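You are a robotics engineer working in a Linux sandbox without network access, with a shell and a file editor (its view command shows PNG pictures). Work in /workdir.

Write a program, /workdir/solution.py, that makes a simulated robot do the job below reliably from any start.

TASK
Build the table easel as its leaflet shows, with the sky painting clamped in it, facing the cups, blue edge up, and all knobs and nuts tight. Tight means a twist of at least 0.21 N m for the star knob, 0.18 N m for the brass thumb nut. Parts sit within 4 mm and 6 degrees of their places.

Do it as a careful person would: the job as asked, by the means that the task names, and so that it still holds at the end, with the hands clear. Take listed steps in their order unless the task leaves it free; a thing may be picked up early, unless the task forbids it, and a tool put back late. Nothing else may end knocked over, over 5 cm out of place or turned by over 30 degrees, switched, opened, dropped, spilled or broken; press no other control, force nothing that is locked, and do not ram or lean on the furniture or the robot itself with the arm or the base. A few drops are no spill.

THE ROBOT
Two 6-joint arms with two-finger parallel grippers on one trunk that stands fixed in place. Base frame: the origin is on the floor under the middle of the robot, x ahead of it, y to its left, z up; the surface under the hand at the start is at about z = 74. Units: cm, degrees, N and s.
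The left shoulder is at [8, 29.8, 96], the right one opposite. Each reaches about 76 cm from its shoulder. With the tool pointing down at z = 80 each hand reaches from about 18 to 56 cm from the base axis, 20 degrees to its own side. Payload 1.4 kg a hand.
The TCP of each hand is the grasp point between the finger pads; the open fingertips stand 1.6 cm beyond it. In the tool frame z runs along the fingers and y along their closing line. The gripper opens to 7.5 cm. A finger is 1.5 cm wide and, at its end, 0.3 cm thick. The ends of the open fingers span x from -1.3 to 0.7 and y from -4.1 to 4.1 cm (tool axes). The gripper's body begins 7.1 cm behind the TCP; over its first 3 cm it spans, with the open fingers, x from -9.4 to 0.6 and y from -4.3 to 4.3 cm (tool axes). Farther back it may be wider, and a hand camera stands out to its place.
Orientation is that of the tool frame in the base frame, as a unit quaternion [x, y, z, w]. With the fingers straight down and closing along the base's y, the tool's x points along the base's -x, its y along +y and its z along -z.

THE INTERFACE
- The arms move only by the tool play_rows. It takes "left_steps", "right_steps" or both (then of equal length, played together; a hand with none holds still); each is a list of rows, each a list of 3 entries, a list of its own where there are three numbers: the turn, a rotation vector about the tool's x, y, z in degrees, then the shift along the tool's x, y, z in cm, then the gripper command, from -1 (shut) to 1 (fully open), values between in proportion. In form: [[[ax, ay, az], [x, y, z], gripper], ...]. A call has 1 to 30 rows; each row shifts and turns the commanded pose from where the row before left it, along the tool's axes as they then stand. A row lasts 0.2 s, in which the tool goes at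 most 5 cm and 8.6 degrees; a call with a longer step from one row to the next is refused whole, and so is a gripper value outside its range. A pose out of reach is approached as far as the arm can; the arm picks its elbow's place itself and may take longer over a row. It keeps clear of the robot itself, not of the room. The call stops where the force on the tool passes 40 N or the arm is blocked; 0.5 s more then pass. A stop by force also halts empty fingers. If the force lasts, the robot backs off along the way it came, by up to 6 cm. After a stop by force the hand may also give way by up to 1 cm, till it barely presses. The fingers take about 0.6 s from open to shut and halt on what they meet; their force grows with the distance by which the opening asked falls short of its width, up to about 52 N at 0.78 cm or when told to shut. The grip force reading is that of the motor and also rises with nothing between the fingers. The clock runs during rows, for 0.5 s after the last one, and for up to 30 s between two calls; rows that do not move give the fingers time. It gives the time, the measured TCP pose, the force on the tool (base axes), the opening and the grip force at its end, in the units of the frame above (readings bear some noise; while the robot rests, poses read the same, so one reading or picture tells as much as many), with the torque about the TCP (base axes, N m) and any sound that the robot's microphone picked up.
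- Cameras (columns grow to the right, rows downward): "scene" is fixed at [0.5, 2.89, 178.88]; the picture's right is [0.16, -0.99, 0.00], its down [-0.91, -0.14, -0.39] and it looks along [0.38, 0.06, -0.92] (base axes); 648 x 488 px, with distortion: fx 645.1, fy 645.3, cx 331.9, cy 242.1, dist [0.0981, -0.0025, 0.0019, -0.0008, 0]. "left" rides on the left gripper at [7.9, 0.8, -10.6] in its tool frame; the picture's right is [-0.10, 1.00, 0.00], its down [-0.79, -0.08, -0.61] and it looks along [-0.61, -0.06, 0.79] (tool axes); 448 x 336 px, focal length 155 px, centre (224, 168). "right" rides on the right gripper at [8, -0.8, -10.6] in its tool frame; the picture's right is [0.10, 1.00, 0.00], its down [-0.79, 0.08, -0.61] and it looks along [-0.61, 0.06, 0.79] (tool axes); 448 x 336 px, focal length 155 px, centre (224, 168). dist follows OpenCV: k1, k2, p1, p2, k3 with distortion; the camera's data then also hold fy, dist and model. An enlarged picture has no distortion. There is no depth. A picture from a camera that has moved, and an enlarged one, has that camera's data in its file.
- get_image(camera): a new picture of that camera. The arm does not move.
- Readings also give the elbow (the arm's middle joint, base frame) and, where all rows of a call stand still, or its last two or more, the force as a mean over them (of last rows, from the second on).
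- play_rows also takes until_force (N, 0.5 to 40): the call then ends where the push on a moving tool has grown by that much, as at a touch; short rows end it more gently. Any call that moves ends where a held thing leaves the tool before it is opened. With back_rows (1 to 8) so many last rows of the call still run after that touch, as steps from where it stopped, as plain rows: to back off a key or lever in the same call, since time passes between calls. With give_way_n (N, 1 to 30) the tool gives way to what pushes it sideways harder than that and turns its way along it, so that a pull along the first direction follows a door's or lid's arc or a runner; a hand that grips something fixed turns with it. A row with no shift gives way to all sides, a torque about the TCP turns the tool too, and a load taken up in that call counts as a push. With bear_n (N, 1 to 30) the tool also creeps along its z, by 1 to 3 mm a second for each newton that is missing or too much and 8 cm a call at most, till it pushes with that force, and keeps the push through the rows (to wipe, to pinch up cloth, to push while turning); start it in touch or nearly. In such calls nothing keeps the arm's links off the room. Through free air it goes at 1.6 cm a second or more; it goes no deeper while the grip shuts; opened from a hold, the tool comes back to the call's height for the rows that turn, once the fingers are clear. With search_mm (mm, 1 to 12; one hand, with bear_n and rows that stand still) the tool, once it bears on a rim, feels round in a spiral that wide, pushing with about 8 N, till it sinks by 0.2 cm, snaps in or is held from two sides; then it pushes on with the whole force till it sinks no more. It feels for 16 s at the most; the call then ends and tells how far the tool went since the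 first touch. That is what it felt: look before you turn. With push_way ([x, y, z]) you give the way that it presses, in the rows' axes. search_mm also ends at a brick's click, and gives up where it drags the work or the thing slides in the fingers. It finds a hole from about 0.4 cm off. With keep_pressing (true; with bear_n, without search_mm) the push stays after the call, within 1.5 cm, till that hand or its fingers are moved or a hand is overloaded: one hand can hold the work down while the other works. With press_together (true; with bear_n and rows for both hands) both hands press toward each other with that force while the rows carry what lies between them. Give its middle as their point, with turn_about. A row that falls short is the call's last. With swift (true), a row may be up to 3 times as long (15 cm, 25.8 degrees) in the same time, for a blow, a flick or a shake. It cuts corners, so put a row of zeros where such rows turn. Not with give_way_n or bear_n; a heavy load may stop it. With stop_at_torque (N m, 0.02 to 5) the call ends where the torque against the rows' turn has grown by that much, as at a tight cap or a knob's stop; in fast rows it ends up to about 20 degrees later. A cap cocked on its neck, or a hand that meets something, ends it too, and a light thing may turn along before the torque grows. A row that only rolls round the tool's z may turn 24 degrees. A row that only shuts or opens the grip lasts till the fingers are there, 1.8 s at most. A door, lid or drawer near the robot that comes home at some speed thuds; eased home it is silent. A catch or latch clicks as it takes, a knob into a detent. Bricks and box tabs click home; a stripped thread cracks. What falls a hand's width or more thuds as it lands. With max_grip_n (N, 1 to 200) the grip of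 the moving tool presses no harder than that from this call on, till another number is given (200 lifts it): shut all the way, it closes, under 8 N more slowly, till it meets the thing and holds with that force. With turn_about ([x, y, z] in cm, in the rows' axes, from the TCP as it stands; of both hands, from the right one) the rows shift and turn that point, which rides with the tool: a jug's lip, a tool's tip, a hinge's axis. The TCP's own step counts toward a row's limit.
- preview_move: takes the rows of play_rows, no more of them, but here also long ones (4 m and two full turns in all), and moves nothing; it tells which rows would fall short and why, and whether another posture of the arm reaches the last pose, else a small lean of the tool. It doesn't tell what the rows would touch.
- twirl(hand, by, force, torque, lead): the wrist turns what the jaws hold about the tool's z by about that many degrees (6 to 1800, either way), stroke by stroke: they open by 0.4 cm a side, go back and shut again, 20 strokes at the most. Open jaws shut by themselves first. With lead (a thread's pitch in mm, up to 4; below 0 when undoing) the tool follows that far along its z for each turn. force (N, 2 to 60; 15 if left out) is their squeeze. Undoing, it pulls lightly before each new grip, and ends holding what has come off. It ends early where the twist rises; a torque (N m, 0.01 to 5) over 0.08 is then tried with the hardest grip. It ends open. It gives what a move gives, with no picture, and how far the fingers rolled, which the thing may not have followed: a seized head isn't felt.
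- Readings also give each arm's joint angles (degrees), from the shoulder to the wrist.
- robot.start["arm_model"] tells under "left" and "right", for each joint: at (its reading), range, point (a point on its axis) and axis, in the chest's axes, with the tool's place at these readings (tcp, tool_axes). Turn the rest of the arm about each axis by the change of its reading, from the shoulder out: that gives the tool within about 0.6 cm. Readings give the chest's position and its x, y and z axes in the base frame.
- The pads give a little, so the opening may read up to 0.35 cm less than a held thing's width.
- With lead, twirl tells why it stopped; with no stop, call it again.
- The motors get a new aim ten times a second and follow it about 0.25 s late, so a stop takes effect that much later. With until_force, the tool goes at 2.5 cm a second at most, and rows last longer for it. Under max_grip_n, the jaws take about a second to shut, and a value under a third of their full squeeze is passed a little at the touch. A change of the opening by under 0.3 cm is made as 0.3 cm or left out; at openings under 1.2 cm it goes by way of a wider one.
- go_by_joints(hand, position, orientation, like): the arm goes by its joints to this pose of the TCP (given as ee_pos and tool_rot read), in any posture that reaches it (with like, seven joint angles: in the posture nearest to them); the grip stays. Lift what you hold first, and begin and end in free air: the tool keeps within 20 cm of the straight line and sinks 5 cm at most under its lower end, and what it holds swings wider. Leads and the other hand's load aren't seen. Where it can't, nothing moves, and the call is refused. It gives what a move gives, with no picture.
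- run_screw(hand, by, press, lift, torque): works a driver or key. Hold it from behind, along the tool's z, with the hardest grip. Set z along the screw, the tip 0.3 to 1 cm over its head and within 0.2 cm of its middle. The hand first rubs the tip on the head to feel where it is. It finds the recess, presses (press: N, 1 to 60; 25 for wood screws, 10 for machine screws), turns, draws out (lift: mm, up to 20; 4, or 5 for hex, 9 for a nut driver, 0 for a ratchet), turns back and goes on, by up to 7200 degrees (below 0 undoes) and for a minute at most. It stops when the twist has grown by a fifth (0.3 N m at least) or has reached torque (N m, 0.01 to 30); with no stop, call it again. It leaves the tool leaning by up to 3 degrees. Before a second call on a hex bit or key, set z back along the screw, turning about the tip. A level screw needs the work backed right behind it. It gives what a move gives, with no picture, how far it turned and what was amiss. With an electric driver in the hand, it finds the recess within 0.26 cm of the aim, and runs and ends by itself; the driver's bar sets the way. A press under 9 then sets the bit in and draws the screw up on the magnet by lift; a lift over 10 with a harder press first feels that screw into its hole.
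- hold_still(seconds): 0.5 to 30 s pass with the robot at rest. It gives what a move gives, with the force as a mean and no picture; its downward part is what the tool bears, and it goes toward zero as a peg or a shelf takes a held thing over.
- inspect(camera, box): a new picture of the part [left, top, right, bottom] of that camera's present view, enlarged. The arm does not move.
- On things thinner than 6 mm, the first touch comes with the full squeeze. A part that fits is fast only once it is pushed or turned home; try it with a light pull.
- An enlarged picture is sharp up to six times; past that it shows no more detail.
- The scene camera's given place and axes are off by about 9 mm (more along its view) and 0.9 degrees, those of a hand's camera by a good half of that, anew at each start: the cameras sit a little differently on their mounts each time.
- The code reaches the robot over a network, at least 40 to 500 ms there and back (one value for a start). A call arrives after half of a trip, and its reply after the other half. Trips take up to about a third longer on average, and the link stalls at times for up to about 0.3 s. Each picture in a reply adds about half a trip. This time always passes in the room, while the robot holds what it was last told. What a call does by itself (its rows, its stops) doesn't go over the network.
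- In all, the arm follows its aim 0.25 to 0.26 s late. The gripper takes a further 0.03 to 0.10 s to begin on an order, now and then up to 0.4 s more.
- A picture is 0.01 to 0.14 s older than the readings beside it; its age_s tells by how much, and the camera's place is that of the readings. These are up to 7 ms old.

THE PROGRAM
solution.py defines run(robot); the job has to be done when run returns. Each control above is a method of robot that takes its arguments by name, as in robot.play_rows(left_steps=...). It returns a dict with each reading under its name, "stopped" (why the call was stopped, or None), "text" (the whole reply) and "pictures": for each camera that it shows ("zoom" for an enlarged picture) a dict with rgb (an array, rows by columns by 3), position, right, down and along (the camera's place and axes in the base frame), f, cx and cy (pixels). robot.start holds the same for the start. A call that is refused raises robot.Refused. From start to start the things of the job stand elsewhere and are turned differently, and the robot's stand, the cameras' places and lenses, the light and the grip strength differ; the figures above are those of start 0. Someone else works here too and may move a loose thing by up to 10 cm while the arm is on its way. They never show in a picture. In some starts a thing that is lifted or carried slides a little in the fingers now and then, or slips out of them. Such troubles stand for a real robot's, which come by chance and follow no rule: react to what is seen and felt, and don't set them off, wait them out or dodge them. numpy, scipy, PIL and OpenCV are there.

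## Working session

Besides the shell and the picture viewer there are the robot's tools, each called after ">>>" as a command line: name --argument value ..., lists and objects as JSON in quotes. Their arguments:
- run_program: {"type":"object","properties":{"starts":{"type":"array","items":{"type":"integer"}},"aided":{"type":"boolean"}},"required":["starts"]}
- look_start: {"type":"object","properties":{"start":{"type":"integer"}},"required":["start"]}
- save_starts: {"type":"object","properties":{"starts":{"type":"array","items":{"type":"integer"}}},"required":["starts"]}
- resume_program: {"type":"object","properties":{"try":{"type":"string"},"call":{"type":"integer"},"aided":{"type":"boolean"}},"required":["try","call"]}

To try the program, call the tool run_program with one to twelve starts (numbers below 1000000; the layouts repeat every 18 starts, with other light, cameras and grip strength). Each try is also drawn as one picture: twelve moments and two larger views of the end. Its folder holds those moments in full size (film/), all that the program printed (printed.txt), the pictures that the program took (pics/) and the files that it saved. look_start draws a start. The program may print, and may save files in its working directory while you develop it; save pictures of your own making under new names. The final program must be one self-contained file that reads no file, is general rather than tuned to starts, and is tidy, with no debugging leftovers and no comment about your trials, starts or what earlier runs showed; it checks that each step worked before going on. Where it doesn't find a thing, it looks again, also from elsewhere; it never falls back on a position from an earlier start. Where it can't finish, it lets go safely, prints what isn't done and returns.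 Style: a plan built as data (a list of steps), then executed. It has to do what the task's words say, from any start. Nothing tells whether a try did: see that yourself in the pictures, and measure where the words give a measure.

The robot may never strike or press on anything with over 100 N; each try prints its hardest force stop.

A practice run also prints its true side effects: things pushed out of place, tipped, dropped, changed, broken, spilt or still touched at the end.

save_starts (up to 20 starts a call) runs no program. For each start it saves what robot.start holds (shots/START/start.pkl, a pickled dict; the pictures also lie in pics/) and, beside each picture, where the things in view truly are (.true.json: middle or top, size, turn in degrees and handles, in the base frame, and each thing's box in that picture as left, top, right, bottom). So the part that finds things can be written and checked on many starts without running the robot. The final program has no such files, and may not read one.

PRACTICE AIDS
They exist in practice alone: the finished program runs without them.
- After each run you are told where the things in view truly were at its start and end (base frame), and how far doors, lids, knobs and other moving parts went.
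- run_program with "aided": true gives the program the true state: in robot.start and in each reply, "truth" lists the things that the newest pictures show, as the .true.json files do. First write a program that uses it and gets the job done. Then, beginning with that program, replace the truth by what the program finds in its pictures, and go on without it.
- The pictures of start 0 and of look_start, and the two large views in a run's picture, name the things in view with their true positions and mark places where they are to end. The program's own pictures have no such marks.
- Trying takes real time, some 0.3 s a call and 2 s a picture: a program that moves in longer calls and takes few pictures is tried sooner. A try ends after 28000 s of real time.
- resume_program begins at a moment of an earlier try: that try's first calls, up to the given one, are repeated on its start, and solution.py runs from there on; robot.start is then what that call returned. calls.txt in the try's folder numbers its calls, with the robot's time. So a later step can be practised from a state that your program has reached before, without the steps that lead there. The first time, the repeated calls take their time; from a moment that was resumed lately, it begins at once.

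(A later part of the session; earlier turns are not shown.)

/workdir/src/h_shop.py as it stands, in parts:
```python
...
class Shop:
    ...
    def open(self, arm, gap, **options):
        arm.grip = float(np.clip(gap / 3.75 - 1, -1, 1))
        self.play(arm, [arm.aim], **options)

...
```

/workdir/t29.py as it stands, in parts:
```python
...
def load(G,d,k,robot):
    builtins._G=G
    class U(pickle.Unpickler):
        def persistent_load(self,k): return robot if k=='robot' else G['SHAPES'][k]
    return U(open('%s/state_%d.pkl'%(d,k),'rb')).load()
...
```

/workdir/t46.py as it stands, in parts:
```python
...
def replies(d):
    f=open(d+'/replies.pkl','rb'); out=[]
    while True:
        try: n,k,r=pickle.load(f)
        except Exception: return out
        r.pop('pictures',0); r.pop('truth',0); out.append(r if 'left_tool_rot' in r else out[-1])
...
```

```bash
cd /workdir; cat src/h_shop.py
```

```text
# ---------------------------------------------------------------- the robot and what it knows

class Trouble(Exception):
    """A step did not go as it should."""


class Lost(Trouble):
    """A thing is not where it should be."""

    def __init__(self, body):
        super().__init__("the %s is not where it was" % body.kind)
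        self.body = body


TREMOR = np.array([0.45, 0.45, 0.55, 0.7, 0.7, 0.7])
LYING = play((0, 0, 1), (1, 1, 0))
IN_HAND = play((0.6, 1.5, 0.6), (0.15, 0.06, 0.15))


def read_pose(reply, side):
    return pose(Rotation.from_quat(reply[side + "_tool_rot"]).as_matrix(), reply[side + "_ee_pos"])


def row(A, B, grip):
    step = untwist(inv(A) @ B)
    return [np.degrees(step[:3]).round(4).tolist(), step[3:].round(4).tolist(), grip]


def pooled(shares):
    """The support of some bodies taken together; where they are out of sight, nothing speaks against them."""
    each = np.array(list(shares.values()))
    return (each[:, 0] @ each[:, 1] + 4) / (each[:, 1].sum() + 4)


def is_small(part):
    return np.ptp(part.shape.corners, axis=0).max() < 6


def reach_of(body, margin=0.6):
    """The corners of a box round the body."""
    lo, hi = body.bounds()
    return box_corners(lo - margin, hi + margin)


def paced(poses, cm, degrees):
    """Rows' poses along a finely given way, with a gentle start and end."""
    lengths = np.cumsum([0] + [max(far / cm, angle / degrees, 1e-6) for far, angle in map(gap_between, poses, poses[1:])])
    n = math.ceil(lengths[-1] + 2) if lengths[-1] > 1 else 1
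    speeds = np.minimum(np.minimum(np.arange(n) + 1, n - np.arange(n)) / 3, 1)
    marks = np.interp(np.cumsum(speeds) / speeds.sum() * lengths[-1], lengths, np.arange(len(poses)))
    return [blend(poses[k], poses[k + 1], m - k) for m in marks for k in [min(int(m), len(poses) - 2)]]


class Shop:
    """Moves the arms, takes pictures and keeps the model of the table in step with them."""

    def __init__(self, robot):
        start = robot.start
        self.robot, self.rng, self.doubt = robot, np.random.default_rng(0), Doubt()
        self.things, self.fixtures, self.taken_from = [], [Body("robot", STAND, np.eye(4))], {}
        self.lenses, self.scene = start["pictures"], Body("camera", None, np.eye(4))
        self.arms = [Arm(side, inv(read_pose(start, side)) @ picture_pose(self.lenses[side])) for side in SIDE]
        self.distrust()
        self.read(start)
        for arm in self.arms:
            arm.aim = arm.reading

    def distrust(self):
        """Forget what has been learnt about the errors of the arms and cameras."""
        self.scene.local, self.fixtures[0].local = picture_pose(self.lenses["scene"]), np.eye(4)
        self.doubt.reset(self.scene, play(0.7, 0.8))
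        self.doubt.reset(self.fixtures[0], play((0, 0, 0.3), (0.4, 0.2, 0.1)))
        for arm in self.arms:
            arm.camera.local, arm.errors[:] = arm.mount, 0
            self.doubt.reset(arm, np.eye(ERRORS))
            self.doubt.reset(arm.camera, play(0.35, 0.4))

    def read(self, reply):
        for arm in self.arms:
            far, angle = gap_between(arm.reading, read_pose(reply, arm.side))
            arm.reading, arm.gap = read_pose(reply, arm.side), reply[arm.side + "_finger_gap"]
            self.doubt.fade(arm, math.exp(-far / 25 - angle / 50 - (0.06 if far > 0.03 else 0)))
            arm.update()
        self.reply = reply
        return reply

    def other(self, arm):
        return self.arms[1 - self.arms.index(arm)]

    def obstacles(self, arm, but=()):
        things = [thing for thing in self.things if arm.load not in thing.chain() and thing not in but]
        return things + self.fixtures + self.other(arm).bodies()

    # -- moving

    def play(self, arm, aims, **options):
        """Play rows through these commanded poses; tells why they stopped, if they did."""
        longest = np.array([4.9, 8.4]) * (3 if options.get("swift") else 1)
        aims = [blend(A, B, (k + 1) / n) for A, B in zip([arm.aim] + aims, aims)
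                for n in [1 + int(max(gap_between(A, B) / longest))] for k in range(n)]
        for k in range(0, len(aims), 30):
            some = aims[k:k + 30]
            rows = [row(A, B, arm.grip) for A, B in zip([arm.aim] + some, some)]
            reply = self.read(self.robot.play_rows(**{arm.side + "_steps": rows}, **options))
            short = reply["stopped"] or "out of reach" in reply["text"]
            arm.aim = arm.reading if short else some[-1]
            note("play", arm.side, len(rows), options, reply)
            if arm.load and arm.grip == -1 and arm.gap < arm.grasp.width - 0.8:
                part, arm.load = arm.load, None
                raise Lost(self.fallen(part))
            if short:
                return reply["stopped"]
        return None

    def fallen(self, part):
        """A part has left the fingers or its seat: till it is found, it is taken to be back in its place or on the table below."""
        part.attach(None)
        back = np.linalg.norm((part.local - self.taken_from[part])[:2, 3]) < 2.5
        part.local = self.taken_from[part] if back else shift(z=TABLE - part.bounds()[0][2]) @ part.local
        self.doubt.reset(part, LYING)
        return part

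    def reading_for(self, arm, T):
        q = arm.joints_for(T)
        if slack(q) < -0.5:
            raise Trouble("a pose is out of the %s arm's reach" % arm.side)
        return forward(arm.side, q)

    def glide(self, arm, T, cm=1.0, degrees=4.0, **options):
        """Move the tool straight to T."""
        way = [arm.aim] + line_of(arm.aim, self.reading_for(arm, T), 50, 50)
        return self.play(arm, paced(way, cm, degrees), **options)

    def shaken(self, arm, aims, sizes):
        """The aims with a tremor of the joints laid over them, which undoes their friction."""
        return [forward(arm.side, inverse(arm.side, aim) + (-1) ** k * size * TREMOR) for k, (aim, size) in enumerate(zip(aims, sizes))]

    def settle(self, arm, T, cm=1.0, close=0.07, lag=2.0):
        """Move the tool straight to T through free air, and make up for what it falls short, unless that is over the lag."""
        start = arm.aim
        for trust in (1.0, 0.7, 0.6):
            goal = self.reading_for(arm, T)
            aims = paced([arm.aim, goal], cm, 4.0) + self.shaken(arm, [goal] * 9, np.linspace(1, 0, 9))
            if self.play(arm, aims) or gap_between(arm.aim, arm.reading)[0] > lag:
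                self.play(arm, paced([arm.aim, start], cm, 4.0))
                raise Trouble("the %s hand was stopped" % arm.side)
            arm.aim = blend(arm.aim, arm.reading, trust)
            far, angle = gap_between(arm.tool.T, T)
            if far < close and angle < 6 * close:
                return
        if far > 0.5:
            raise Trouble("the %s hand falls short" % arm.side)

    def way_to(self, arm, T):
        goal = inverse(arm.side, self.reading_for(arm, T))
        return next(filter(None, (find_way(arm, goal, self.obstacles(arm), self.rng, margin) for margin in (1.8, 1.1))), None)

    def travel(self, arm, T, way=None):
        """Bring the tool to T round all that is in the way."""
        way = way or self.way_to(arm, T)
        if way is None:
            raise Trouble("there is no free way for the %s arm" % arm.side)
        arm.aim, arm.watching, arm.travelled, aims = arm.reading, False, True, []
        for a, b in zip(way, way[1:]):
            poses = [forward(arm.side, q) for q in [a] + between(a, b, 1.5)]
            aims += paced(poses, *((3.5, 7.5) if arm.load is None else (2.5, 6.0)))
        if self.play(arm, aims) or gap_between(arm.reading, aims[-1])[0] > 3:
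            raise Trouble("the %s arm was held up on its way" % arm.side)

    def open(self, arm, gap, **options):
        arm.grip = float(np.clip(gap / 3.75 - 1, -1, 1))
        self.play(arm, [arm.aim], **options)

    # -- looking

    def shoot(self, arm=None, around=None):
        """A picture of an arm's camera or of the scene camera; an enlarged one of the points around, if given."""
        name, camera = (arm.side, arm.camera) if arm else ("scene", self.scene)
        if around is None:
            return View(self.robot.get_image(camera=name)["pictures"][name], camera)
        lens = self.lenses[name]
        size = np.array(lens["rgb"].shape[1::-1])
        Q = apply(inv(camera.T), around)
        U = np.clip(Q[:, :2] / np.maximum(Q[:, 2:], 1) * lens["f"] + (lens["cx"], lens["cy"]), 0, size)
        half = size / 2 * np.clip(((np.ptp(U, axis=0) + 16) / size).max(), 0.22, 1)
        middle = np.clip((U.min(0) + U.max(0)) / 2, half, size - half)
        box = np.r_[middle - half, middle + half].round().astype(int).tolist()
        return View(self.robot.inspect(camera=name, box=box)["pictures"]["zoom"], camera)

    def screens(self):
        return self.things + self.fixtures[:1] + [body for arm in self.arms for body in arm.bodies()]

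    def supports(self, views, bodies, across=False):
        """For each body, the share of its visible edge that the views confirm, and how many points that is."""
        screens, shares = self.screens(), {}
        for body in bodies:
            each = np.array([view.support(body, screens, across) for view in views])
            shares[body] = (each[:, 0] @ each[:, 1] / max(1, each[:, 1].sum()), int(each[:, 1].sum()))
        return shares

    def study(self, views, marks):
        """Bring the model into line with what these pictures show of the marks. Returns the supports of those in view."""
        arms = [arm for arm in self.arms if any(view.camera is arm.camera for view in views)]
        screens = self.screens()
        targets = [mark for mark in marks if any(len(view.visible(mark, screens)[0]) >= 8 for view in views)]
        for attempt in range(2):
            nodes = {node for body in targets + [view.camera for view in views] for node in body.chain()}
            bodies = [key for key in self.doubt.spans if key in nodes]
            free, gain = self.doubt.freedom(bodies, [arm for arm in self.arms if arm in arms or arm.tool in nodes])
            before = {body: body.local for body in free}
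            a, spread = fit(views, targets, free, screens, rng=self.rng)
            if attempt == 0:
                shares = self.supports(views, targets)
            for body, local in before.items():
                body.local = local
            good = [body for body in targets if shares[body][0] > 0.4]
            if len(good) == len(targets) or attempt == 1:
                self.doubt.accept(gain, a, spread)
            if len(good) in (0, len(targets)):
                break
            targets = good
        for view in views:
            view.charts = {}
        note("study", views, shares, self)
        return shares

    def confirmed(self, views, body, across=False):
        """The support of a body with all that it bears; across: that of the edges across it where this is less, as when it has slid."""
        family = [thing for thing in self.things if body in thing.chain()]
        return min(pooled(self.supports(views, family, way)) for way in {False, across})

    def seek(self, views, body, doubt, across=False, marks=None, least=0.55):
        """Search more widely for a body that the views don't confirm, and keep what is found if they confirm that better."""
        before, mark = self.confirmed(views, body, across), self.doubt.mark()
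        if before < least:
            self.doubt.widen(body, doubt)
            self.study(views, marks or [body])
            if self.confirmed(views, body, across) < before + (0.03 if marks else 0.15):
                self.doubt.rewind(mark)
            note("seek", body.kind, before, self.confirmed(views, body, across))

    def look(self, arm, around=None, needed=None, whole=True, afar=None):
        """Study the hand's view, and the parts of it and of a second camera's that show the points around and afar.

        The needed thing and the load are sought more widely where they don't show. Returns the pictures."""
        for thing in self.things:
            if thing.parent is None:
                self.doubt.widen(thing, LYING * (0.1, 0.03, 0.03))
        self.doubt.widen(self.scene, play(0.02, 0.03))
        carried, arm.travelled = arm.load is not None and arm.travelled, False
        if carried:
            self.doubt.widen(arm.load, IN_HAND)
        views = [self.shoot(arm)] if whole else []
        second = self.other(arm) if self.other(arm).watching else None
        views += [self.shoot(camera, P) for camera, P in ((arm, around), (second, afar)) if P is not None]
        marks = self.things + arm.fingers * (arm.load is None)
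        shares = self.study(views, marks)
        if needed and afar is None and not any(needed in body.chain() for body in shares):
            views.append(self.shoot(None, reach_of(needed, 6)))
            self.study(views, marks)
        if needed:
            self.seek(views, needed, LYING * (5, 1.2, 1.2), marks=marks)
        if arm.load:
            self.seek(views, arm.load, 4 * IN_HAND, carried)
            arm.grasp = arm.grasp.but_at(inv(arm.load.local))
        if needed and self.confirmed(views, needed) < 0.45:
            raise Lost(needed)
        return views
```

```bash
cd /workdir; cat t29.py; cat t54.py; cat src/e_arm.py | sed -n 1,110p
```

```text
import sys
sys.argv=sys.argv
from replay import *
import numpy as np
def rp(d,stop,src=None):
    d=os.path.abspath(d); code=open(src or d+'/solution.py').read(); os.makedirs('/workdir/tmp/replay',exist_ok=True); os.chdir('/workdir/tmp/replay')
    G={'__name__':'sol'}; exec(compile(code,'solution.py','exec'),G); G['Rec'].save=lambda *a:None; G['checkpoint']=lambda *a:True
    shoot=G['Shop'].shoot; G['SHOTS']=[]
    def keep(self,*a,**k): G['W']=self; v=shoot(self,*a,**k); G['SHOTS']=G['SHOTS'][-5:]+[v]; return v
    G['Shop'].shoot=keep
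    return G
import pickle,builtins
def load(G,d,k,robot):
    builtins._G=G
    class U(pickle.Unpickler):
        def persistent_load(self,k): return robot if k=='robot' else G['SHAPES'][k]
    return U(open('%s/state_%d.pkl'%(d,k),'rb')).load()
def resume(run,k,stop,src=None,patch=None):
    """replay run from step k till call stop"""
    d='/workdir/runs/'+run; G=rp(d,stop,src); R=Replay(d,10**9)
    import re; n0=int(re.search(r'#(\d+)',open(d+'/log.txt').read())[1]); R.n=n0
    c,w=load(G,d,k,R)
    if 'upgrade' in G: G['upgrade'](w)
    while R.n<c: pickle.load(R.f); R.n+=1
    R.stop=stop; G['_C'][0]=c; G['W']=w
    if patch: patch(G)
    try:
        for step in G['PLAN'][k:]: G['attempt'](w,step)
    except End: pass
    os.chdir('/workdir'); return G
if __name__=='__main__':
    exec(open('/workdir/dev.py').read())
    ims=[]
    for run,stop in (('034_start54',35),('034_start56',34),('034_start62',34),('034_start63',34)):
        G=resume(run,1,stop); w=G['W']
        for v in G['SHOTS'][-2:]:
            arm=w.arms[0] if w.arms[0].reading[1,3]<45 else w.arms[1]
            im=draw(v,arm.fingers,w.screens(),2 if v.size[0]<500 else 1.4)
            ims.append(im)
        print(run,[ (a.side,fmt(inv(a.mount)@a.camera.local)) if 0 else untwist(inv(a.mount)@a.camera.local) for a in w.arms])
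    sheet(ims[:2]+ims[2:8:2]+ims[3:4],cols=2)
import sys,pickle,numpy as np
f=open('runs/%s/replies.pkl'%sys.argv[1],'rb'); pat=sys.argv[2].split(','); lo,hi=int(sys.argv[3]),int(sys.argv[4]); n=0; last=None
tol=float(sys.argv[5]) if len(sys.argv)>5 else 0.25
while True:
    try: r=pickle.load(f)
    except EOFError: break
    n+=1
    if not lo<=n<=hi: continue
    rep=r if isinstance(r,dict) else [x for x in r if isinstance(x,dict) and 'truth' in x]
    if isinstance(rep,list):
        if not rep: continue
        rep=rep[0]
    ts=[t for t in rep.get('truth') or [] if any(p in t.get('name') for p in pat)]
    v=np.array([list(t['centre'])+[t.get('yaw',0)/10,t.get('tilt',0)/10] for t in ts])
    if len(ts) and (last is None or last.shape!=v.shape or np.abs(last-v).max()>tol):
        print(n,' | '.join('%s %s %s %s'%(t['name'].split()[-1],t['centre'],t.get('yaw'),t.get('tilt')) for t in ts)); last=v


# ---------------------------------------------------------------- an arm as it truly stands

JOINT_AXES = (2, 1, 1, 1, 0, 2)
WEIGHTS = ((1, (0, 0, 15), 1.3), (2, (14, 0, 5), 1.0), (3, (4, 0, -4), 0.5), (6, (-4, 0, -9), 0.8))
ERRORS, PASSING = 28, slice(22, 28)
FINGER_CLOUDS = {way: FINGERS[way].cloud(0.8) for way in FINGERS}
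LIMB_CLOUDS = {2: LIMBS[2].cloud(3.0), 3: LIMBS[3].cloud(2.2)}


def joint_rates(F):
    """How each joint turns and shifts the tool, in columns."""
    axes = np.array([frame[:3, k] for frame, k in zip(F, JOINT_AXES)])
    return np.r_[axes.T, np.cross(axes, [F[6][:3, 3] - frame[:3, 3] for frame in F[:6]]).T]


# The joints' zeros are off, most so at the wrist, but the tool's place reads about right when it hangs straight ahead.
ZEROS = np.radians([1.0, 1.0, 1.0, 2.8, 2.0, 1.7])
AHEAD = joint_rates(links("left", inverse("left", tool_at((33, 29.8, 88))))) * np.repeat([0, 1], 3)[:, None]


def error_terms(F):
    """How the tool is turned and shifted from its reading by one standard deviation of each of the arm's errors.

    They are: the joints' zeros, their sag, the hand's seat, the stand's, and a rest that passes as the arm moves."""
    J = joint_rates(F)
    centres = np.array([apply(F[i], c) for i, c, _ in WEIGHTS])
    borne = np.triu(np.ones((4, 4))) * [mass for *_, mass in WEIGHTS]
    arms = borne @ centres - borne.sum(1)[:, None] * [frame[:3, 3] for frame in F[1:5]]
    torques = 0.098 * (arms[:, 0] * J[1, 1:5] - arms[:, 1] * J[0, 1:5])
    return np.hstack([(J - AHEAD) * ZEROS, J[:, 1:5] * torques * np.radians([0.3, 0.3, 1, 1]),
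                      np.kron(np.diag([math.radians(1.5), 0.35]), F[6][:3, :3]), play(1.0, 0.35), play(0.25, 0.12)])


class Arm:
    """One arm: its readings, what is known of their errors, and its bodies."""

    def __init__(self, side, mount):
        self.side, self.mount, self.errors = side, mount, np.zeros(ERRORS)
        self.reading, self.aim, self.gap, self.grip = np.eye(4), np.eye(4), 7.5, 1.0
        self.load, self.grasp, self.watching, self.travelled = None, None, False, False
        self.tool = Body("tool", None, np.eye(4))
        self.camera = Body("camera", None, mount, self.tool)
        self.fingers = [Body("robot", FINGERS[way], np.eye(4), self.tool) for way in (-1, 1)]
        self.hand = [Body("robot", HAND_SHAPE, np.eye(4), self.tool), Body("lens", lens_shape(mount), np.eye(4), self.tool)]
        self.limbs = [Body("robot", shape, np.eye(4)) for shape in LIMBS]
        self.hand_cloud = np.vstack([body.shape.cloud(1.3) for body in self.hand])

    @property
    def q(self):
        return inverse(self.side, self.reading)

    def bodies(self):
        return self.fingers + self.hand + self.limbs

    def tool_of(self, F):
        return nudged(F[6], F[6][:3, 3], error_terms(F) @ self.errors)

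    def update(self):
        F = links(self.side, self.q)
        self.tool.local = self.tool_of(F)
        for way, finger in zip((-1, 1), self.fingers):
            finger.local = shift(y=way * self.gap / 2)
        for limb, frame in zip(self.limbs, F):
            limb.local = frame

    def joints_for(self, T, rounds=2):
        """The joint readings with which the tool is truly at T."""
        aim, q = T, inverse(self.side, T)
        for _ in range(rounds):
            aim = aim @ inv(self.tool_of(links(self.side, q))) @ T
            q = inverse(self.side, aim)
        return q

    def outline(self, gap):
        """Points on the hand in the tool's axes, and the room that each of them wants."""
        fingers = np.vstack([FINGER_CLOUDS[way] + (0, way * gap / 2, 0) for way in (-1, 1)])
        return np.vstack([fingers, self.hand_cloud]), np.r_[0.06 * (1.55 - fingers[:, 2]), np.full(len(self.hand_cloud), 0.5)]

    def room(self, qs, gap, obstacles, load=np.zeros((0, 3)), floor=TABLE, own=True):
        """The least clearance (cm) of the arm, and of points that it carries, over these postures; own: from the robot too."""
        points, pad = self.outline(gap)
        pad = np.r_[pad, np.zeros(len(load)), np.full(sum(map(len, LIMB_CLOUDS.values())), 0.5)]
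        clouds, least = [], 9.0
        for q in qs:
            F = links(self.side, q)
            hand = apply(self.tool_of(F), np.vstack([points, load]))
            clouds += [hand] + [apply(F[i], cloud) for i, cloud in LIMB_CLOUDS.items()]
            if own and hand[:, 0].min() < FRONT + 5:
                least = min(least, STAND.distance(apply(F[6], points)).min() - 0.55)
            for i in range(3 * own):
                least = min(least, 2 * LIMBS[i].distance(apply(inv(F[i]), hand[len(points) - len(self.hand_cloud)::3])).min() + 0.3)
        return min(least, clearance(np.vstack(clouds), obstacles, np.tile(pad, len(qs)), floor))


def distances(P, obstacles):
    """How far each point keeps from the obstacles; from 3.5 cm on, all is one."""
    d = np.full(len(P), 3.5)
    low, high = P.min(0) - 3.5, P.max(0) + 3.5
    for body in obstacles:
        lo, hi = body.bounds()
        if np.all(lo < high) and np.all(hi > low):
            near = np.flatnonzero(P[:, 2] < hi[2] + 3.5)
            for k in (0, 1):
                near = near[np.abs(P[near, k] - (lo[k] + hi[k]) / 2) < (hi[k] - lo[k]) / 2 + 3.5]
            if len(near):
                d[near] = np.minimum(d[near], body.shape.distance(apply(inv(body.T), P[near])))
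    return d
```

```bash
cd /workdir; cat > t65.py <<'E'
import pickle, sys, numpy as np
run, lo, hi = sys.argv[1], int(sys.argv[2]), int(sys.argv[3])
f=open('runs/%s/replies.pkl'%run,'rb'); n=-1
np.set_printoptions(precision=2,suppress=True,linewidth=200)
while True:
    try: name,k,r=pickle.load(f)
    except EOFError: break
    n+=1
    if lo<=n<=hi and name=='play_rows':
        s='left' if 'left_steps' in k else 'right'
        rows=k[s+'_steps']
        print(n,s,len(rows),'sum shift',np.sum([x[1] for x in rows],0),'turn',np.sum([x[0] for x in rows],0),'pos',r[s+'_ee_pos'],'rot',r[s+'_tool_rot'],'q',r[s+'_joint angles'])
        print('    ',[l for l in r['text'].split('\n') if l and not l.startswith(('time','left_','right_','chest','truth'))][:4])
        print('    ',[(t['name'],t['centre'],t['yaw'],t['tilt']) for t in r.get('truth',[]) if t['name'] in sys.argv[4].split(',')])
E
python t65.py 045_start183 433 443 "head rail,brass thumb nut,ledge peg" | cut -c1-400
```

```text
433 right 28 sum shift [-25.6  -11.18  19.57] turn [43.72 -1.91 52.25] pos [57.8, 1.96, 78.61] rot [-0.056, 0.934, 0.055, 0.348] q [34.0, 61.6, 0.0, 62.6, 16.6, 104.1, 22.1]
     ["right joints allow a turn about the tool's z of: [90.0, -140.0]"]
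     [('ledge peg', [58.3, 33.9, 76.4], 149.0, 0), ('ledge peg', [59.3, 9.6, 76.4], 129.0, 0), ('head rail', [62.7, 3.4, 78.0], -170.0, 1), ('brass thumb nut', [34.6, -1.3, 74.7], 0.0, 0), ('brass thumb nut', [72.3, 2.1, 74.7], -176.0, 0)]
436 right 16 sum shift [-1.8  -0.1   3.56] turn [-0.15 -0.73  0.33] pos [61.61, 2.57, 77.01] rot [-0.051, 0.932, 0.056, 0.354] q [32.4, 74.3, 0.0, 41.3, 24.2, 103.5, 21.2]
     ["right joints allow a turn about the tool's z of: [90.0, -140.0]"]
     [('ledge peg', [58.3, 33.9, 76.4], 149.0, 0), ('ledge peg', [59.3, 9.6, 76.4], 129.0, 0), ('head rail', [66.4, 4.1, 76.3], -170.0, 1), ('brass thumb nut', [34.6, -1.3, 74.7], 0.0, 0), ('brass thumb nut', [72.3, 2.1, 74.7], -176.0, 0)]
437 right 10 sum shift [-0.1  -0.14 -0.18] turn [ 0.25 -0.55  0.09] pos [62.08, 2.79, 77.35] rot [-0.05, 0.929, 0.053, 0.362] q [32.6, 75.3, 0.0, 39.0, 24.8, 104.3, 21.1]
     ["right joints allow a turn about the tool's z of: [90.0, -140.0]"]
     [('ledge peg', [58.3, 33.9, 76.4], 149.0, 0), ('ledge peg', [59.3, 9.6, 76.4], 129.0, 0), ('head rail', [66.8, 4.4, 76.8], -170.0, 0), ('brass thumb nut', [34.6, -1.3, 74.7], 0.0, 0), ('brass thumb nut', [72.3, 2.1, 74.7], -176.0, 0)]
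438 right 10 sum shift [ 0.36 -0.28 -0.27] turn [-0.08  0.3   0.12] pos [61.77, 2.62, 77.04] rot [-0.048, 0.931, 0.054, 0.357] q [32.4, 74.6, 0.0, 40.7, 24.2, 103.8, 21.4]
     ["right joints allow a turn about the tool's z of: [90.0, -140.0]"]
     [('ledge peg', [58.3, 33.9, 76.4], 149.0, 0), ('ledge peg', [59.3, 9.6, 76.4], 129.0, 0), ('head rail', [66.6, 4.1, 76.4], -170.0, 0), ('brass thumb nut', [34.6, -1.3, 74.7], 0.0, 0), ('brass thumb nut', [72.3, 2.1, 74.7], -176.0, 0)]
441 right 10 sum shift [-0.1  -0.31 -0.3 ] turn [ 0.01 -0.11 -0.02] pos [61.66, 2.35, 76.66] rot [-0.048, 0.932, 0.054, 0.356] q [32.3, 74.1, 0.0, 42.7, 22.9, 103.8, 21.3]
     ["right joints allow a turn about the tool's z of: [90.0, -140.0]"]
     [('ledge peg', [58.3, 33.9, 76.4], 149.0, 0), ('ledge peg', [59.3, 9.6, 76.4], 129.0, 0), ('head rail', [66.5, 3.7, 76.0], -170.0, 0), ('brass thumb nut', [34.6, -1.3, 74.7], 0.0, 0), ('brass thumb nut', [72.3, 2.1, 74.7], -176.0, 0)]
442 right 10 sum shift [-0.46 -0.02 -0.48] turn [-0.03 -0.32 -0.08] pos [62.0, 2.6, 77.38] rot [-0.048, 0.93, 0.054, 0.36] q [32.4, 74.6, 0.0, 40.2, 24.4, 104.0, 21.2]
     ["right joints allow a turn about the tool's z of: [90.0, -140.0]"]
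     [('ledge peg', [58.3, 33.9, 76.4], 149.0, 0), ('ledge peg', [59.3, 9.6, 76.4], 129.0, 0), ('head rail', [66.8, 3.9, 76.7], -170.0, 0), ('brass thumb nut', [34.6, -1.3, 74.7], 0.0, 0), ('brass thumb nut', [72.3, 2.1, 74.7], -176.0, 0)]
443 right 10 sum shift [ 0.23 -0.24 -0.22] turn [-0.02  0.14 -0.03] pos [61.91, 2.69, 77.79] rot [-0.048, 0.93, 0.055, 0.361] q [32.5, 74.1, 0.0, 40.4, 24.6, 104.0, 21.3]
     ["right joints allow a turn about the tool's z of: [90.0, -140.0]"]
     [('ledge peg', [58.3, 33.9, 76.4], 149.0, 0), ('ledge peg', [59.3, 9.6, 76.4], 129.0, 0), ('head rail', [66.8, 4.2, 77.3], -170.0, 0), ('brass thumb nut', [34.6, -1.3, 74.7], 0.0, 0), ('brass thumb nut', [72.3, 2.1, 74.7], -176.0, 0)]
```

```bash
cd /workdir; for d in runs/045_start*; do echo == $d; grep -v study $d/log.txt | grep -v "  play" | grep -B2 " tight " | grep turned | cut -c1-75; done | paste - - | cut -c1-170 | head -60; head -5 runs/045_start183/calls.txt; ls runs/045_start183 | grep -v "^v[0-9]"
```

```text
== runs/045_start180	 488 #196 turned 2193 155 out -0.01 dragged 0.4 stopped in row 5 (left hand
 497 #202 turned 2194 1 out -0.01 dragged 0.8 stopped in row 4 (left hand):	 803 #333 turned 2185 155 out 0.06 dragged 0.4 stopped in row 5 (left hand)
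 812 #339 turned 2188 3 out 0.06 dragged 2.2 stopped in row 4 (left hand): 	2213 #995 turned 2176 34 out 0.15 dragged 0.3 stopped in row 10 (left hand)
2220 #1000 turned 2178 2 out 0.13 dragged -0.2 stopped in row 4 (left hand)	2575 #1168 turned 2175 88 out 0.04 dragged 0.1 stopped in row 21 (left hand
2582 #1173 turned 2176 1 out 0.04 dragged -0.1 stopped in row 4 (left hand)	== runs/045_start183
 467 #197 turned 2191 156 out 0.06 dragged 0.6 stopped in row 5 (left hand)	 479 #204 turned 2193 2 out 0.05 dragged 1.0 stopped in row 4 (left hand): 
 975 #414 turned 2190 155 out 0.13 dragged 1.1 stopped in row 4 (left hand)	 987 #421 turned 2190 0 out 0.13 dragged 0.0 stopped in row 3 (left hand): 
== runs/045_start187	 408 #193 turned 2196 163 out 0.05 dragged -0.0 stopped in row 6 (left hand
 416 #199 turned 2197 1 out 0.05 dragged -0.0 stopped in row 4 (left hand):	 650 #324 turned 2189 160 out 0.05 dragged -0.0 stopped in row 5 (left hand
 657 #330 turned 2189 0 out 0.08 dragged 0.1 stopped in row 3 (left hand): 	1935 #994 turned 2179 36 out 0.10 dragged 0.3 stopped in row 10 (left hand)
1942 #1000 turned 2181 1 out 0.09 dragged 0.2 stopped in row 4 (left hand):	2219 #1167 turned 2191 4 out 0.08 dragged -0.2 stopped in row 3 (left hand)
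2223 #1172 turned 2192 1 out 0.08 dragged 0.2 stopped in row 3 (left hand):	== runs/045_start188
 405 #193 turned 2191 159 out 0.03 dragged 0.0 stopped in row 5 (left hand)	 413 #199 turned 2191 0 out 0.01 dragged -0.1 stopped in row 3 (left hand):
 731 #365 turned 1 1 out 0.03 dragged 0.1 stopped in row 3 (left hand): the	 743 #373 turned 2 1 out 0.01 dragged 0.0 stopped in row 4 (left hand): the
1940 #997 turned 2189 113 out 0.08 dragged 0.2 stopped in row 26 (left hand	1948 #1003 turned 2195 6 out 0.09 dragged -0.0 stopped in row 5 (left hand)
2194 #1140 turned 2181 103 out 0.06 dragged -0.1 stopped in row 24 (left ha	2199 #1145 turned 2185 4 out 0.06 dragged -0.3 stopped in row 4 (left hand)
== runs/045_start189	 459 #211 turned 2198 162 out 0.02 dragged -0.0 stopped in row 6 (left hand
 465 #216 turned 2199 1 out 0.04 dragged 0.6 stopped in row 4 (left hand): 	 760 #355 turned 2199 165 out 0.03 dragged 0.7 stopped in row 7 (left hand)
 769 #361 turned 2199 0 out 0.03 dragged 0.3 stopped in row 4 (left hand): 	2139 #1042 turned 2184 31 out 0.12 dragged -0.2 stopped in row 9 (left hand
2144 #1047 turned 2189 4 out 0.13 dragged 0.1 stopped in row 4 (left hand):	2463 #1208 turned 2180 21 out 0.19 dragged 0.0 stopped in row 6 (left hand)
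2472 #1214 turned 2181 1 out 0.19 dragged -0.1 stopped in row 4 (left hand)	== runs/045_start191
 506 #239 turned 2188 155 out 0.02 dragged -0.2 stopped in row 4 (left hand	 511 #244 turned 2189 1 out 0.01 dragged 0.2 stopped in row 4 (left hand): 
 764 #378 turned 2174 139 out -0.00 dragged -0.0 stopped in row 30 (left ha	 771 #384 turned 2178 4 out 0.02 dragged 0.1 stopped in row 4 (left hand): 
2078 #1074 turned 2179 106 out 0.12 dragged 0.1 stopped in row 24 (left han	2082 #1079 turned 2182 3 out 0.13 dragged 0.1 stopped in row 4 (left hand):
2379 #1254 turned 2180 98 out 0.04 dragged -0.1 stopped in row 23 (left han	2384 #1259 turned 2186 6 out 0.04 dragged 0.0 stopped in row 5 (left hand):
== runs/045_start193	 477 #207 turned 2189 160 out 0.03 dragged 0.1 stopped in row 5 (left hand)
 486 #213 turned 2190 1 out 0.04 dragged 0.7 stopped in row 4 (left hand): 	 753 #343 turned 2202 2 out -0.04 dragged 1.4 stopped in row 3 (right hand)
 767 #351 turned 2203 1 out -0.00 dragged 0.3 stopped in row 3 (right hand)	1898 #887 turned 2182 112 out 0.08 dragged 0.1 stopped in row 26 (left hand
1907 #893 turned 2187 5 out 0.09 dragged 0.4 stopped in row 4 (left hand): 	2227 #1052 turned 2180 26 out 0.06 dragged -0.0 stopped in row 8 (left hand
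2232 #1057 turned 2180 1 out 0.06 dragged -0.2 stopped in row 3 (left hand)	== runs/045_start194
 460 #213 turned 2214 14 out -0.01 dragged -0.0 stopped in row 5 (left hand	 466 #218 turned 2216 2 out -0.03 dragged 0.5 stopped in row 4 (left hand):
 745 #356 turned 2193 158 out -0.01 dragged -0.0 stopped in row 5 (right ha	 750 #361 turned 2197 5 out -0.02 dragged 0.2 stopped in row 4 (right hand)
1914 #950 turned 2195 98 out 0.05 dragged 0.3 stopped in row 23 (left hand)	1920 #955 turned 2204 9 out 0.06 dragged 0.0 stopped in row 6 (left hand): 
2274 #1140 turned 2195 120 out 0.04 dragged -0.0 stopped in row 27 (left ha	2284 #1147 turned 2196 1 out 0.05 dragged -0.2 stopped in row 3 (left hand)
1 4.5 s play_rows
2 8.3 s play_rows
3 8.7 s inspect
4 9.1 s inspect
5 9.5 s inspect
calls.txt
film
film.png
log.txt
pics
printed.txt
replies.pkl
solution.py
state_0.pkl
state_1.pkl
state_2.pkl
state_3.pkl
state_4.pkl
state_5.pkl
state_6.pkl
state_7.pkl
```

```bash
cd /workdir; for d in runs/045_start*; do echo == $d; grep -v study $d/log.txt | grep -E "TROUBLE| again |snug| touch |END" | cut -c1-150; done; for d in runs/045_start*; do cat $d/printed.txt | tail -3; done
```

```text
== runs/045_start180
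1580 #675 touch painting right [41.73  6.07 92.31] [-42.9 103.5  30. ] [[0.7, 0.6, -0.0]]
1616 #687 snug 0.27 [([40.1, 9.8, 77.5], -50.0, 0), ([42.0, 11.5, 97.5], -49.0, 0)]
2858 #1284 END cpu 296 real 2753
== runs/045_start183
 664 #278 again knob 1.08 [65.14  3.14 74.  ] [0. 0. 0.] [65.16  3.25 74.  ] [ 0.  0. -0.]
1046 #443 TROUBLE gather the right hand falls short
1046 #443 END cpu 108 real 1064
== runs/045_start187
 660 #331 touch rail right [16.69 -2.67 75.94] [ 104.1 -104.1  -37.9] [[0.0, 0.0, 0.0], [4.5, 0.0, 0.0]]
 699 #351 again rail 1.08 [21.49 -3.69 74.  ] [ 0.   0.  78.7] [21.55 -3.39 74.  ] [ 0.  0. 82.]
1444 #720 TROUBLE mount a pose is out of the left arm's reach
2436 #1281 END cpu 272 real 2451
== runs/045_start188
 692 #341 TROUBLE tighten the base is not where it was
 700 #350 again base 1.05 [47.26 18.63 74.  ] [  -0.    -0.  -107.6] [42.92 17.35 74.  ] [  0.    0.  -83.5]
2375 #1247 END cpu 318 real 2527
== runs/045_start189
 109 #31 TROUBLE mount the beam is not where it was
 117 #40 again beam 1.03 [27.15 12.17 74.  ] [ 0.   0.  94.4] [26.8  15.75 74.  ] [ 0.   0.  94.4]
1718 #830 touch painting left [42.45 11.54 92.02] [ 15.1 114.8 -49.4] [[0.7, -0.6, -0.0]]
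1754 #843 snug 0.0 [([40.5, 7.9, 77.5], -129.0, 0), ([42.7, 6.1, 97.5], -130.0, 0)]
2673 #1316 END cpu 266 real 2638
== runs/045_start191
 132 #45 TROUBLE mount the fingers did not close on the beam
 152 #55 TROUBLE mount the beam is not where it was
 168 #66 again beam 0.98 [17.6 12.  74. ] [ 0.   0.  93.5] [17.61 11.93 74.  ] [ 0.   0.  93.3]
 773 #385 touch rail right [ 17.   -11.09  76.07] [ 110.2 -110.2  -63.9] [[0.0, -0.0, 0.0], [4.3, -1.2, 0.0]]
 812 #406 again rail 1.01 [ 21.33 -12.76  74.  ] [ 0.   0.  83.3] [ 21.98 -12.78  74.  ] [ 0.   0.  83.4]
1368 #686 touch peg right [41.75  0.73 81.41] [-56.8  98.4  39.8] [[0.3, 0.4, -0.0]]
1395 #701 snug 0.06 [([38.5, 4.8, 77.5], -39.0, 0), ([44.3, 10.9, 76.4], 152.0, 0), ([44.4, 4.0, 81.2], 144.0, 91)]
2578 #1366 END cpu 303 real 2595
== runs/045_start193
2351 #1127 touch cup left [27.3   4.56 80.26] [ 90.  155.9   0. ] [[-0.0, -0.0, -0.5]]
2378 #1140 snug 0.05 [([35.8, 1.9, 77.5], -61.0, 0), ([29.0, 6.1, 76.7], -163.0, 0), ([39.1, -22.4, 75.7], 67.0, 0)]
2492 #1191 END cpu 265 real 2498
== runs/045_start194
2005 #1005 touch nut left [ 42.15   5.34 104.85] [-39.7 148.3 -32.2] [[-0.0, -0.0, -0.5]]
2034 #1018 snug 0.97 [([36.4, 5.9, 77.5], -50.0, 0), ([42.3, 4.4, 102.3], -174.0, 0), ([35.9, 12.1, 101.7], -45.0, 0)]
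2034 #1018 touch nut left [ 42.12   5.34 104.87] [-39.7 148.3 -32.2] [[-0.0, -0.0, -0.5]]
2050 #1030 snug 0.82 [([36.4, 5.9, 77.5], -50.0, 0), ([42.3, 4.3, 102.3], -174.0, 1), ([35.9, 12.1, 101.7], -45.0, 1)]
2502 #1275 END cpu 292 real 2599
The easel is built.
             ~~~~^^^^^^^^^^^^^^^^^^
StopIteration

The easel is built.
The easel is built.
The easel is built.
The easel is built.
The easel is built.
The easel is built.
```

View /workdir/runs/045_start189/film.png

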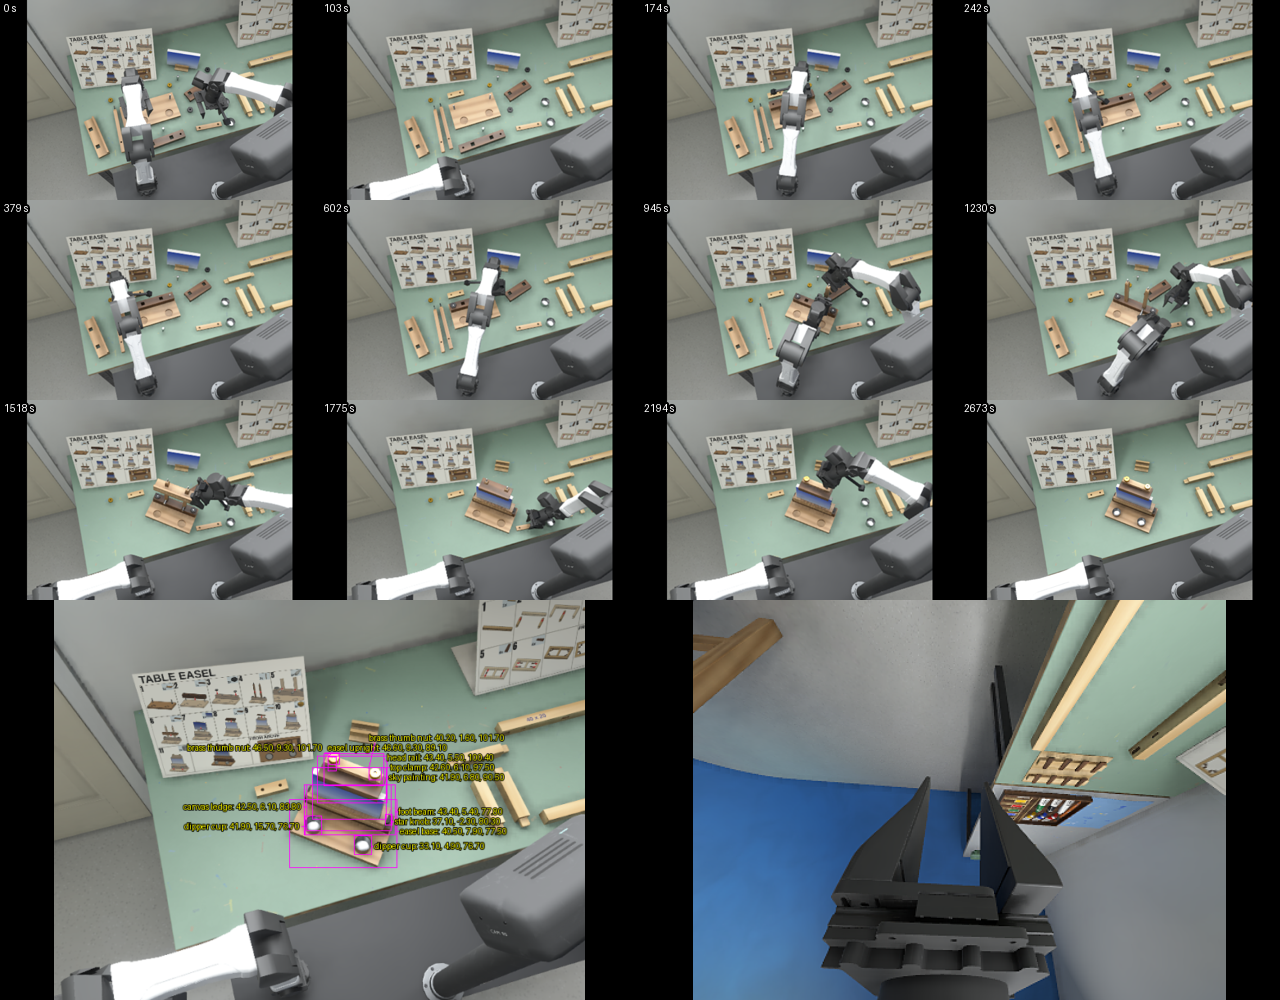

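```bash
cd /workdir; grep -v study runs/045_start188/log.txt | awk '{split($2,a,"#"); if (a[2]>=318 && a[2]<=374) print}' | cut -c1-250 | head -60; python t54.py 045_start188 "easel base" 300 380 0.2
```

```text
 639 #318 turned 1861 169 out 0.14 dragged -0.1 None [0.14 0.15 0.17] [-0.2 -0.   0.6] [42.72 16.92 74.  ] [  0.    0.  -84.7]
 642 #319   play l 10  [47.63  6.78 81.79] F [4.0, -3.0, 0.1] M [0.0, 0.0, -0.01] gap 4.3 
 644 #320   play l 1 {'max_grip_n': 200} [47.68  6.77 81.81] F [-6.4, 3.0, -0.1] M [-0.26, -0.25, 0.02] gap 3.05 
 651 #321   play l 30 {'swift': False, 'stop_at_torque': 0.27} [47.44  6.6  81.66] F [5.5, -4.2, 3.4] M [-0.08, -0.33, 0.08] gap 3.05 
 653 #322   play l 7 {'swift': False, 'stop_at_torque': 0.27} [47.4   6.75 81.74] F [3.1, -3.9, 1.3] M [-0.1, -0.32, 0.07] gap 3.05 
 654 #323   play l 1  [47.37  6.77 81.7 ] F [2.7, -2.9, 0.7] M [-0.01, 0.0, 0.01] gap 4.35 
 657 #324   play l 12 {'swift': True} [47.79  6.72 81.89] F [5.9, -3.2, -0.3] M [0.02, 0.03, -0.02] gap 4.35 
 657 #325 turned 2031 170 out 0.09 dragged -0.8 None [0.21 0.07 0.01] [-0.2 -0.1  1.4] [42.87 16.91 74.  ] [  0.   0. -84.]
 660 #326   play l 10  [48.17  6.82 82.09] F [1.5, -0.8, 0.6] M [0.03, 0.01, -0.02] gap 4.35 
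 662 #327   play l 10  [47.98  6.71 81.9 ] F [1.8, -0.4, 0.3] M [0.03, 0.05, 0.0] gap 4.35 
 663 #328   play l 1 {'max_grip_n': 200} [47.89  6.79 81.79] F [-5.1, 3.2, 0.8] M [-0.01, -0.03, 0.02] gap 3.08 
 670 #329   play l 30 {'swift': False, 'stop_at_torque': 0.27} [47.45  6.76 81.63] F [5.0, -5.1, 4.8] M [0.17, 0.12, 0.15] gap 3.08 
 673 #330   play l 7 {'swift': False, 'stop_at_torque': 0.27} [47.43  6.81 81.68] F [2.4, -3.1, 5.4] M [-0.09, -0.09, 0.31] gap 3.0 
 674 #331   play l 1  [47.4   6.78 81.71] F [-0.1, -0.1, 0.3] M [-0.02, -0.02, -0.01] gap 4.3 
 677 #332   play l 12 {'swift': True} [47.8   6.89 81.56] F [5.7, -2.7, -0.9] M [-0.02, 0.04, -0.02] gap 4.3 
 677 #333 turned 2198 167 out 0.04 dragged 0.0 None [0.09 0.16 0.27] [-0.3 -0.1  0.4] [42.88 16.93 74.  ] [  0.   0. -84.]
 680 #334   play l 10  [47.87  6.84 81.64] F [-1.9, 1.2, -0.9] M [-0.02, 0.0, -0.01] gap 4.3 
 683 #335   play l 10  [48.16  6.88 82.03] F [-0.3, -0.5, 1.5] M [0.04, 0.04, -0.01] gap 4.3 
 686 #336   play l 10  [48.03  6.85 81.82] F [0.6, -1.4, 0.3] M [-0.02, -0.04, 0.04] gap 4.3 
 687 #337   play l 1 {'max_grip_n': 200} [47.96  6.86 81.65] F [-3.9, 1.1, -0.5] M [-0.19, -0.24, 0.05] gap 3.08 
 690 #338   play l 30 {'swift': False, 'stop_at_torque': 0.27} [48.05  7.24 81.55] F [7.5, -2.4, 2.3] M [0.05, 0.21, -0.24] gap 3.08 stopped in row 8 (left hand): the torque grew by the amount asked; the commanded pose is now the measured one
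 690 #339   play l 1  [47.98  7.19 81.44] F [3.1, -0.4, 0.7] M [-0.08, -0.05, -0.06] gap 4.38 
 692 #340   play l 4 {'swift': True} [47.78  6.78 81.59] F [7.1, -2.8, -1.4] M [0.0, 0.0, 0.01] gap 4.38 
 692 #341 seek base 0.31438127090301005 0.31438127090301005
 692 #341 TROUBLE tighten the base is not where it was
 700 #344   play l 29  [  4.36  61.98 108.46] F [0.3, 3.9, 3.1] M [0.03, 0.0, 0.01] gap 4.38 
 700 #350 again base 1.05 [47.26 18.63 74.  ] [  -0.    -0.  -107.6] [42.92 17.35 74.  ] [  0.    0.  -83.5]
 700 #350 stroke left [0.1 0.  1.8] [  0. 180.   0.] 525.0 355.0
 705 #351   play l 1  [  4.33  61.94 108.43] F [-0.2, 2.8, 1.4] M [-0.02, 0.0, 0.01] gap 4.38 
 711 #352   play l 28  [48.08  7.12 84.05] F [-5.5, 2.3, 0.1] M [-0.01, 0.0, -0.02] gap 4.38 
 716 #355   play l 14  [48.11  7.3  81.92] F [2.4, -1.6, 1.7] M [-0.01, 0.01, -0.01] gap 4.38 
 718 #356   play l 10  [48.04  7.6  81.7 ] F [0.3, -0.5, 1.0] M [-0.05, 0.01, -0.03] gap 4.38 
 718 #357 align [-0.09  0.08  0.12] [-0.2 -0.3  0.1]
 721 #358   play l 10  [47.9   7.49 81.71] F [4.1, -0.9, 0.5] M [-0.04, 0.0, -0.01] gap 4.38 
 724 #359   play l 10  [48.22  7.53 81.91] F [4.2, -1.8, 0.3] M [0.01, 0.03, -0.02] gap 4.38 
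 726 #360   play l 10  [48.1   7.47 81.99] F [-4.4, 1.6, -0.2] M [-0.02, -0.02, -0.03] gap 4.38 
 728 #361   play l 1 {'max_grip_n': 200} [48.13  7.51 81.96] F [-5.5, 2.4, -0.4] M [-0.12, -0.31, 0.03] gap 3.08 
 729 #362   play l 30 {'swift': False, 'stop_at_torque': 0.27} [48.13  7.47 81.96] F [4.3, -1.9, 2.5] M [-0.05, -0.15, -0.12] gap 3.08 stopped in row 3 (left hand): the torque grew by the amount asked; the commanded pose is now the measured one
 730 #363   play l 1  [48.1   7.49 81.93] F [3.1, -1.8, 0.8] M [0.01, 0.01, -0.05] gap 4.38 
 731 #364   play l 1 {'swift': True} [47.96  7.55 81.67] F [7.2, -3.0, -0.3] M [-0.05, 0.06, -0.04] gap 4.38 
 731 #365 turned 1 1 out 0.03 dragged 0.1 stopped in row 3 (left hand): the torque grew by the amount asked; the [-0.03  0.19  0.23] [-0.4  0.1 -0.5] [47.28 18.63 74.  ] [  -0.    -0.  -107.8]
 734 #366   play l 10  [48.01  7.41 81.77] F [0.8, 0.3, -0.1] M [-0.01, 0.0, -0.02] gap 4.38 
 736 #367   play l 10  [48.26  7.48 82.03] F [2.2, -1.5, -1.2] M [0.02, -0.02, 0.03] gap 4.38 
 739 #368   play l 10  [48.25  7.36 82.12] F [0.2, -0.1, 0.6] M [-0.01, 0.0, 0.02] gap 4.38 
 740 #369   play l 1 {'max_grip_n': 200} [48.09  7.38 81.99] F [-1.8, 0.8, 0.8] M [-0.21, -0.18, 0.04] gap 3.08 
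 741 #370   play l 30 {'swift': False, 'stop_at_torque': 0.27} [48.11  7.49 82.  ] F [4.2, -1.4, 2.6] M [0.01, 0.24, -0.1] gap 3.08 stopped in row 4 (left hand): the torque grew by the amount asked; the commanded pose is now the measured one
 742 #371   play l 1  [48.03  7.51 81.89] F [3.7, -0.9, -0.4] M [0.03, 0.02, -0.02] gap 4.38 
 743 #372   play l 1 {'swift': True} [48.06  7.45 81.85] F [-3.8, 1.8, 0.7] M [-0.03, 0.02, -0.06] gap 4.38 
 743 #373 turned 2 1 out 0.01 dragged 0.0 stopped in row 4 (left hand): the torque grew by the amount asked; the [-0.04 -0.01 -0.09] [-0.1 -0.1 -0.4] [47.28 18.63 74.  ] [  -0.    -0.  -107.9]
 743 #373 tight right knob [([47.3, 18.6, 77.5], -108.0, 0), ([54.0, 27.0, 80.3], 4.0, 0), ([47.8, 7.9, 80.3], 82.0, 0)]
 745 #374   play l 6  [47.93  7.5  85.6 ] F [3.3, -1.6, -1.5] M [0.02, -0.01, -0.05] gap 4.38 
 745 #374 STEP 6 gather  cpu 89 real 854
 745 #374 STEP 7 face_easel  cpu 89 real 854
 745 #374 place [40. 14. 74.] [  0.   0. -60.] 51.2 97.8 ['nut']
 745 #374 place [36. 10. 74.] [  0.   0. -70.] 51.9 101.2 ['nut']
 745 #374 place [36. 14. 74.] [  0.   0. -60.] 52.3 98.1 ['nut']
 745 #374 place [40. 16. 74.] [  0.   0. -50.] 52.3 97.8 ['nut']
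 745 #374 place [40. 12. 74.] [  0.   0. -70.] 53.2 107.6 ['nut']
 745 #374 place [36. 16. 74.] [  0.   0. -50.] 54.5 101.1 ['nut']
 745 #374 place [36. 12. 74.] [  0.   0. -50.] 55.1 103.4 ['nut']
300 base [42.7, 16.9, 77.5] -85.0 0
339 base [47.3, 18.6, 77.5] -108.0 0
```

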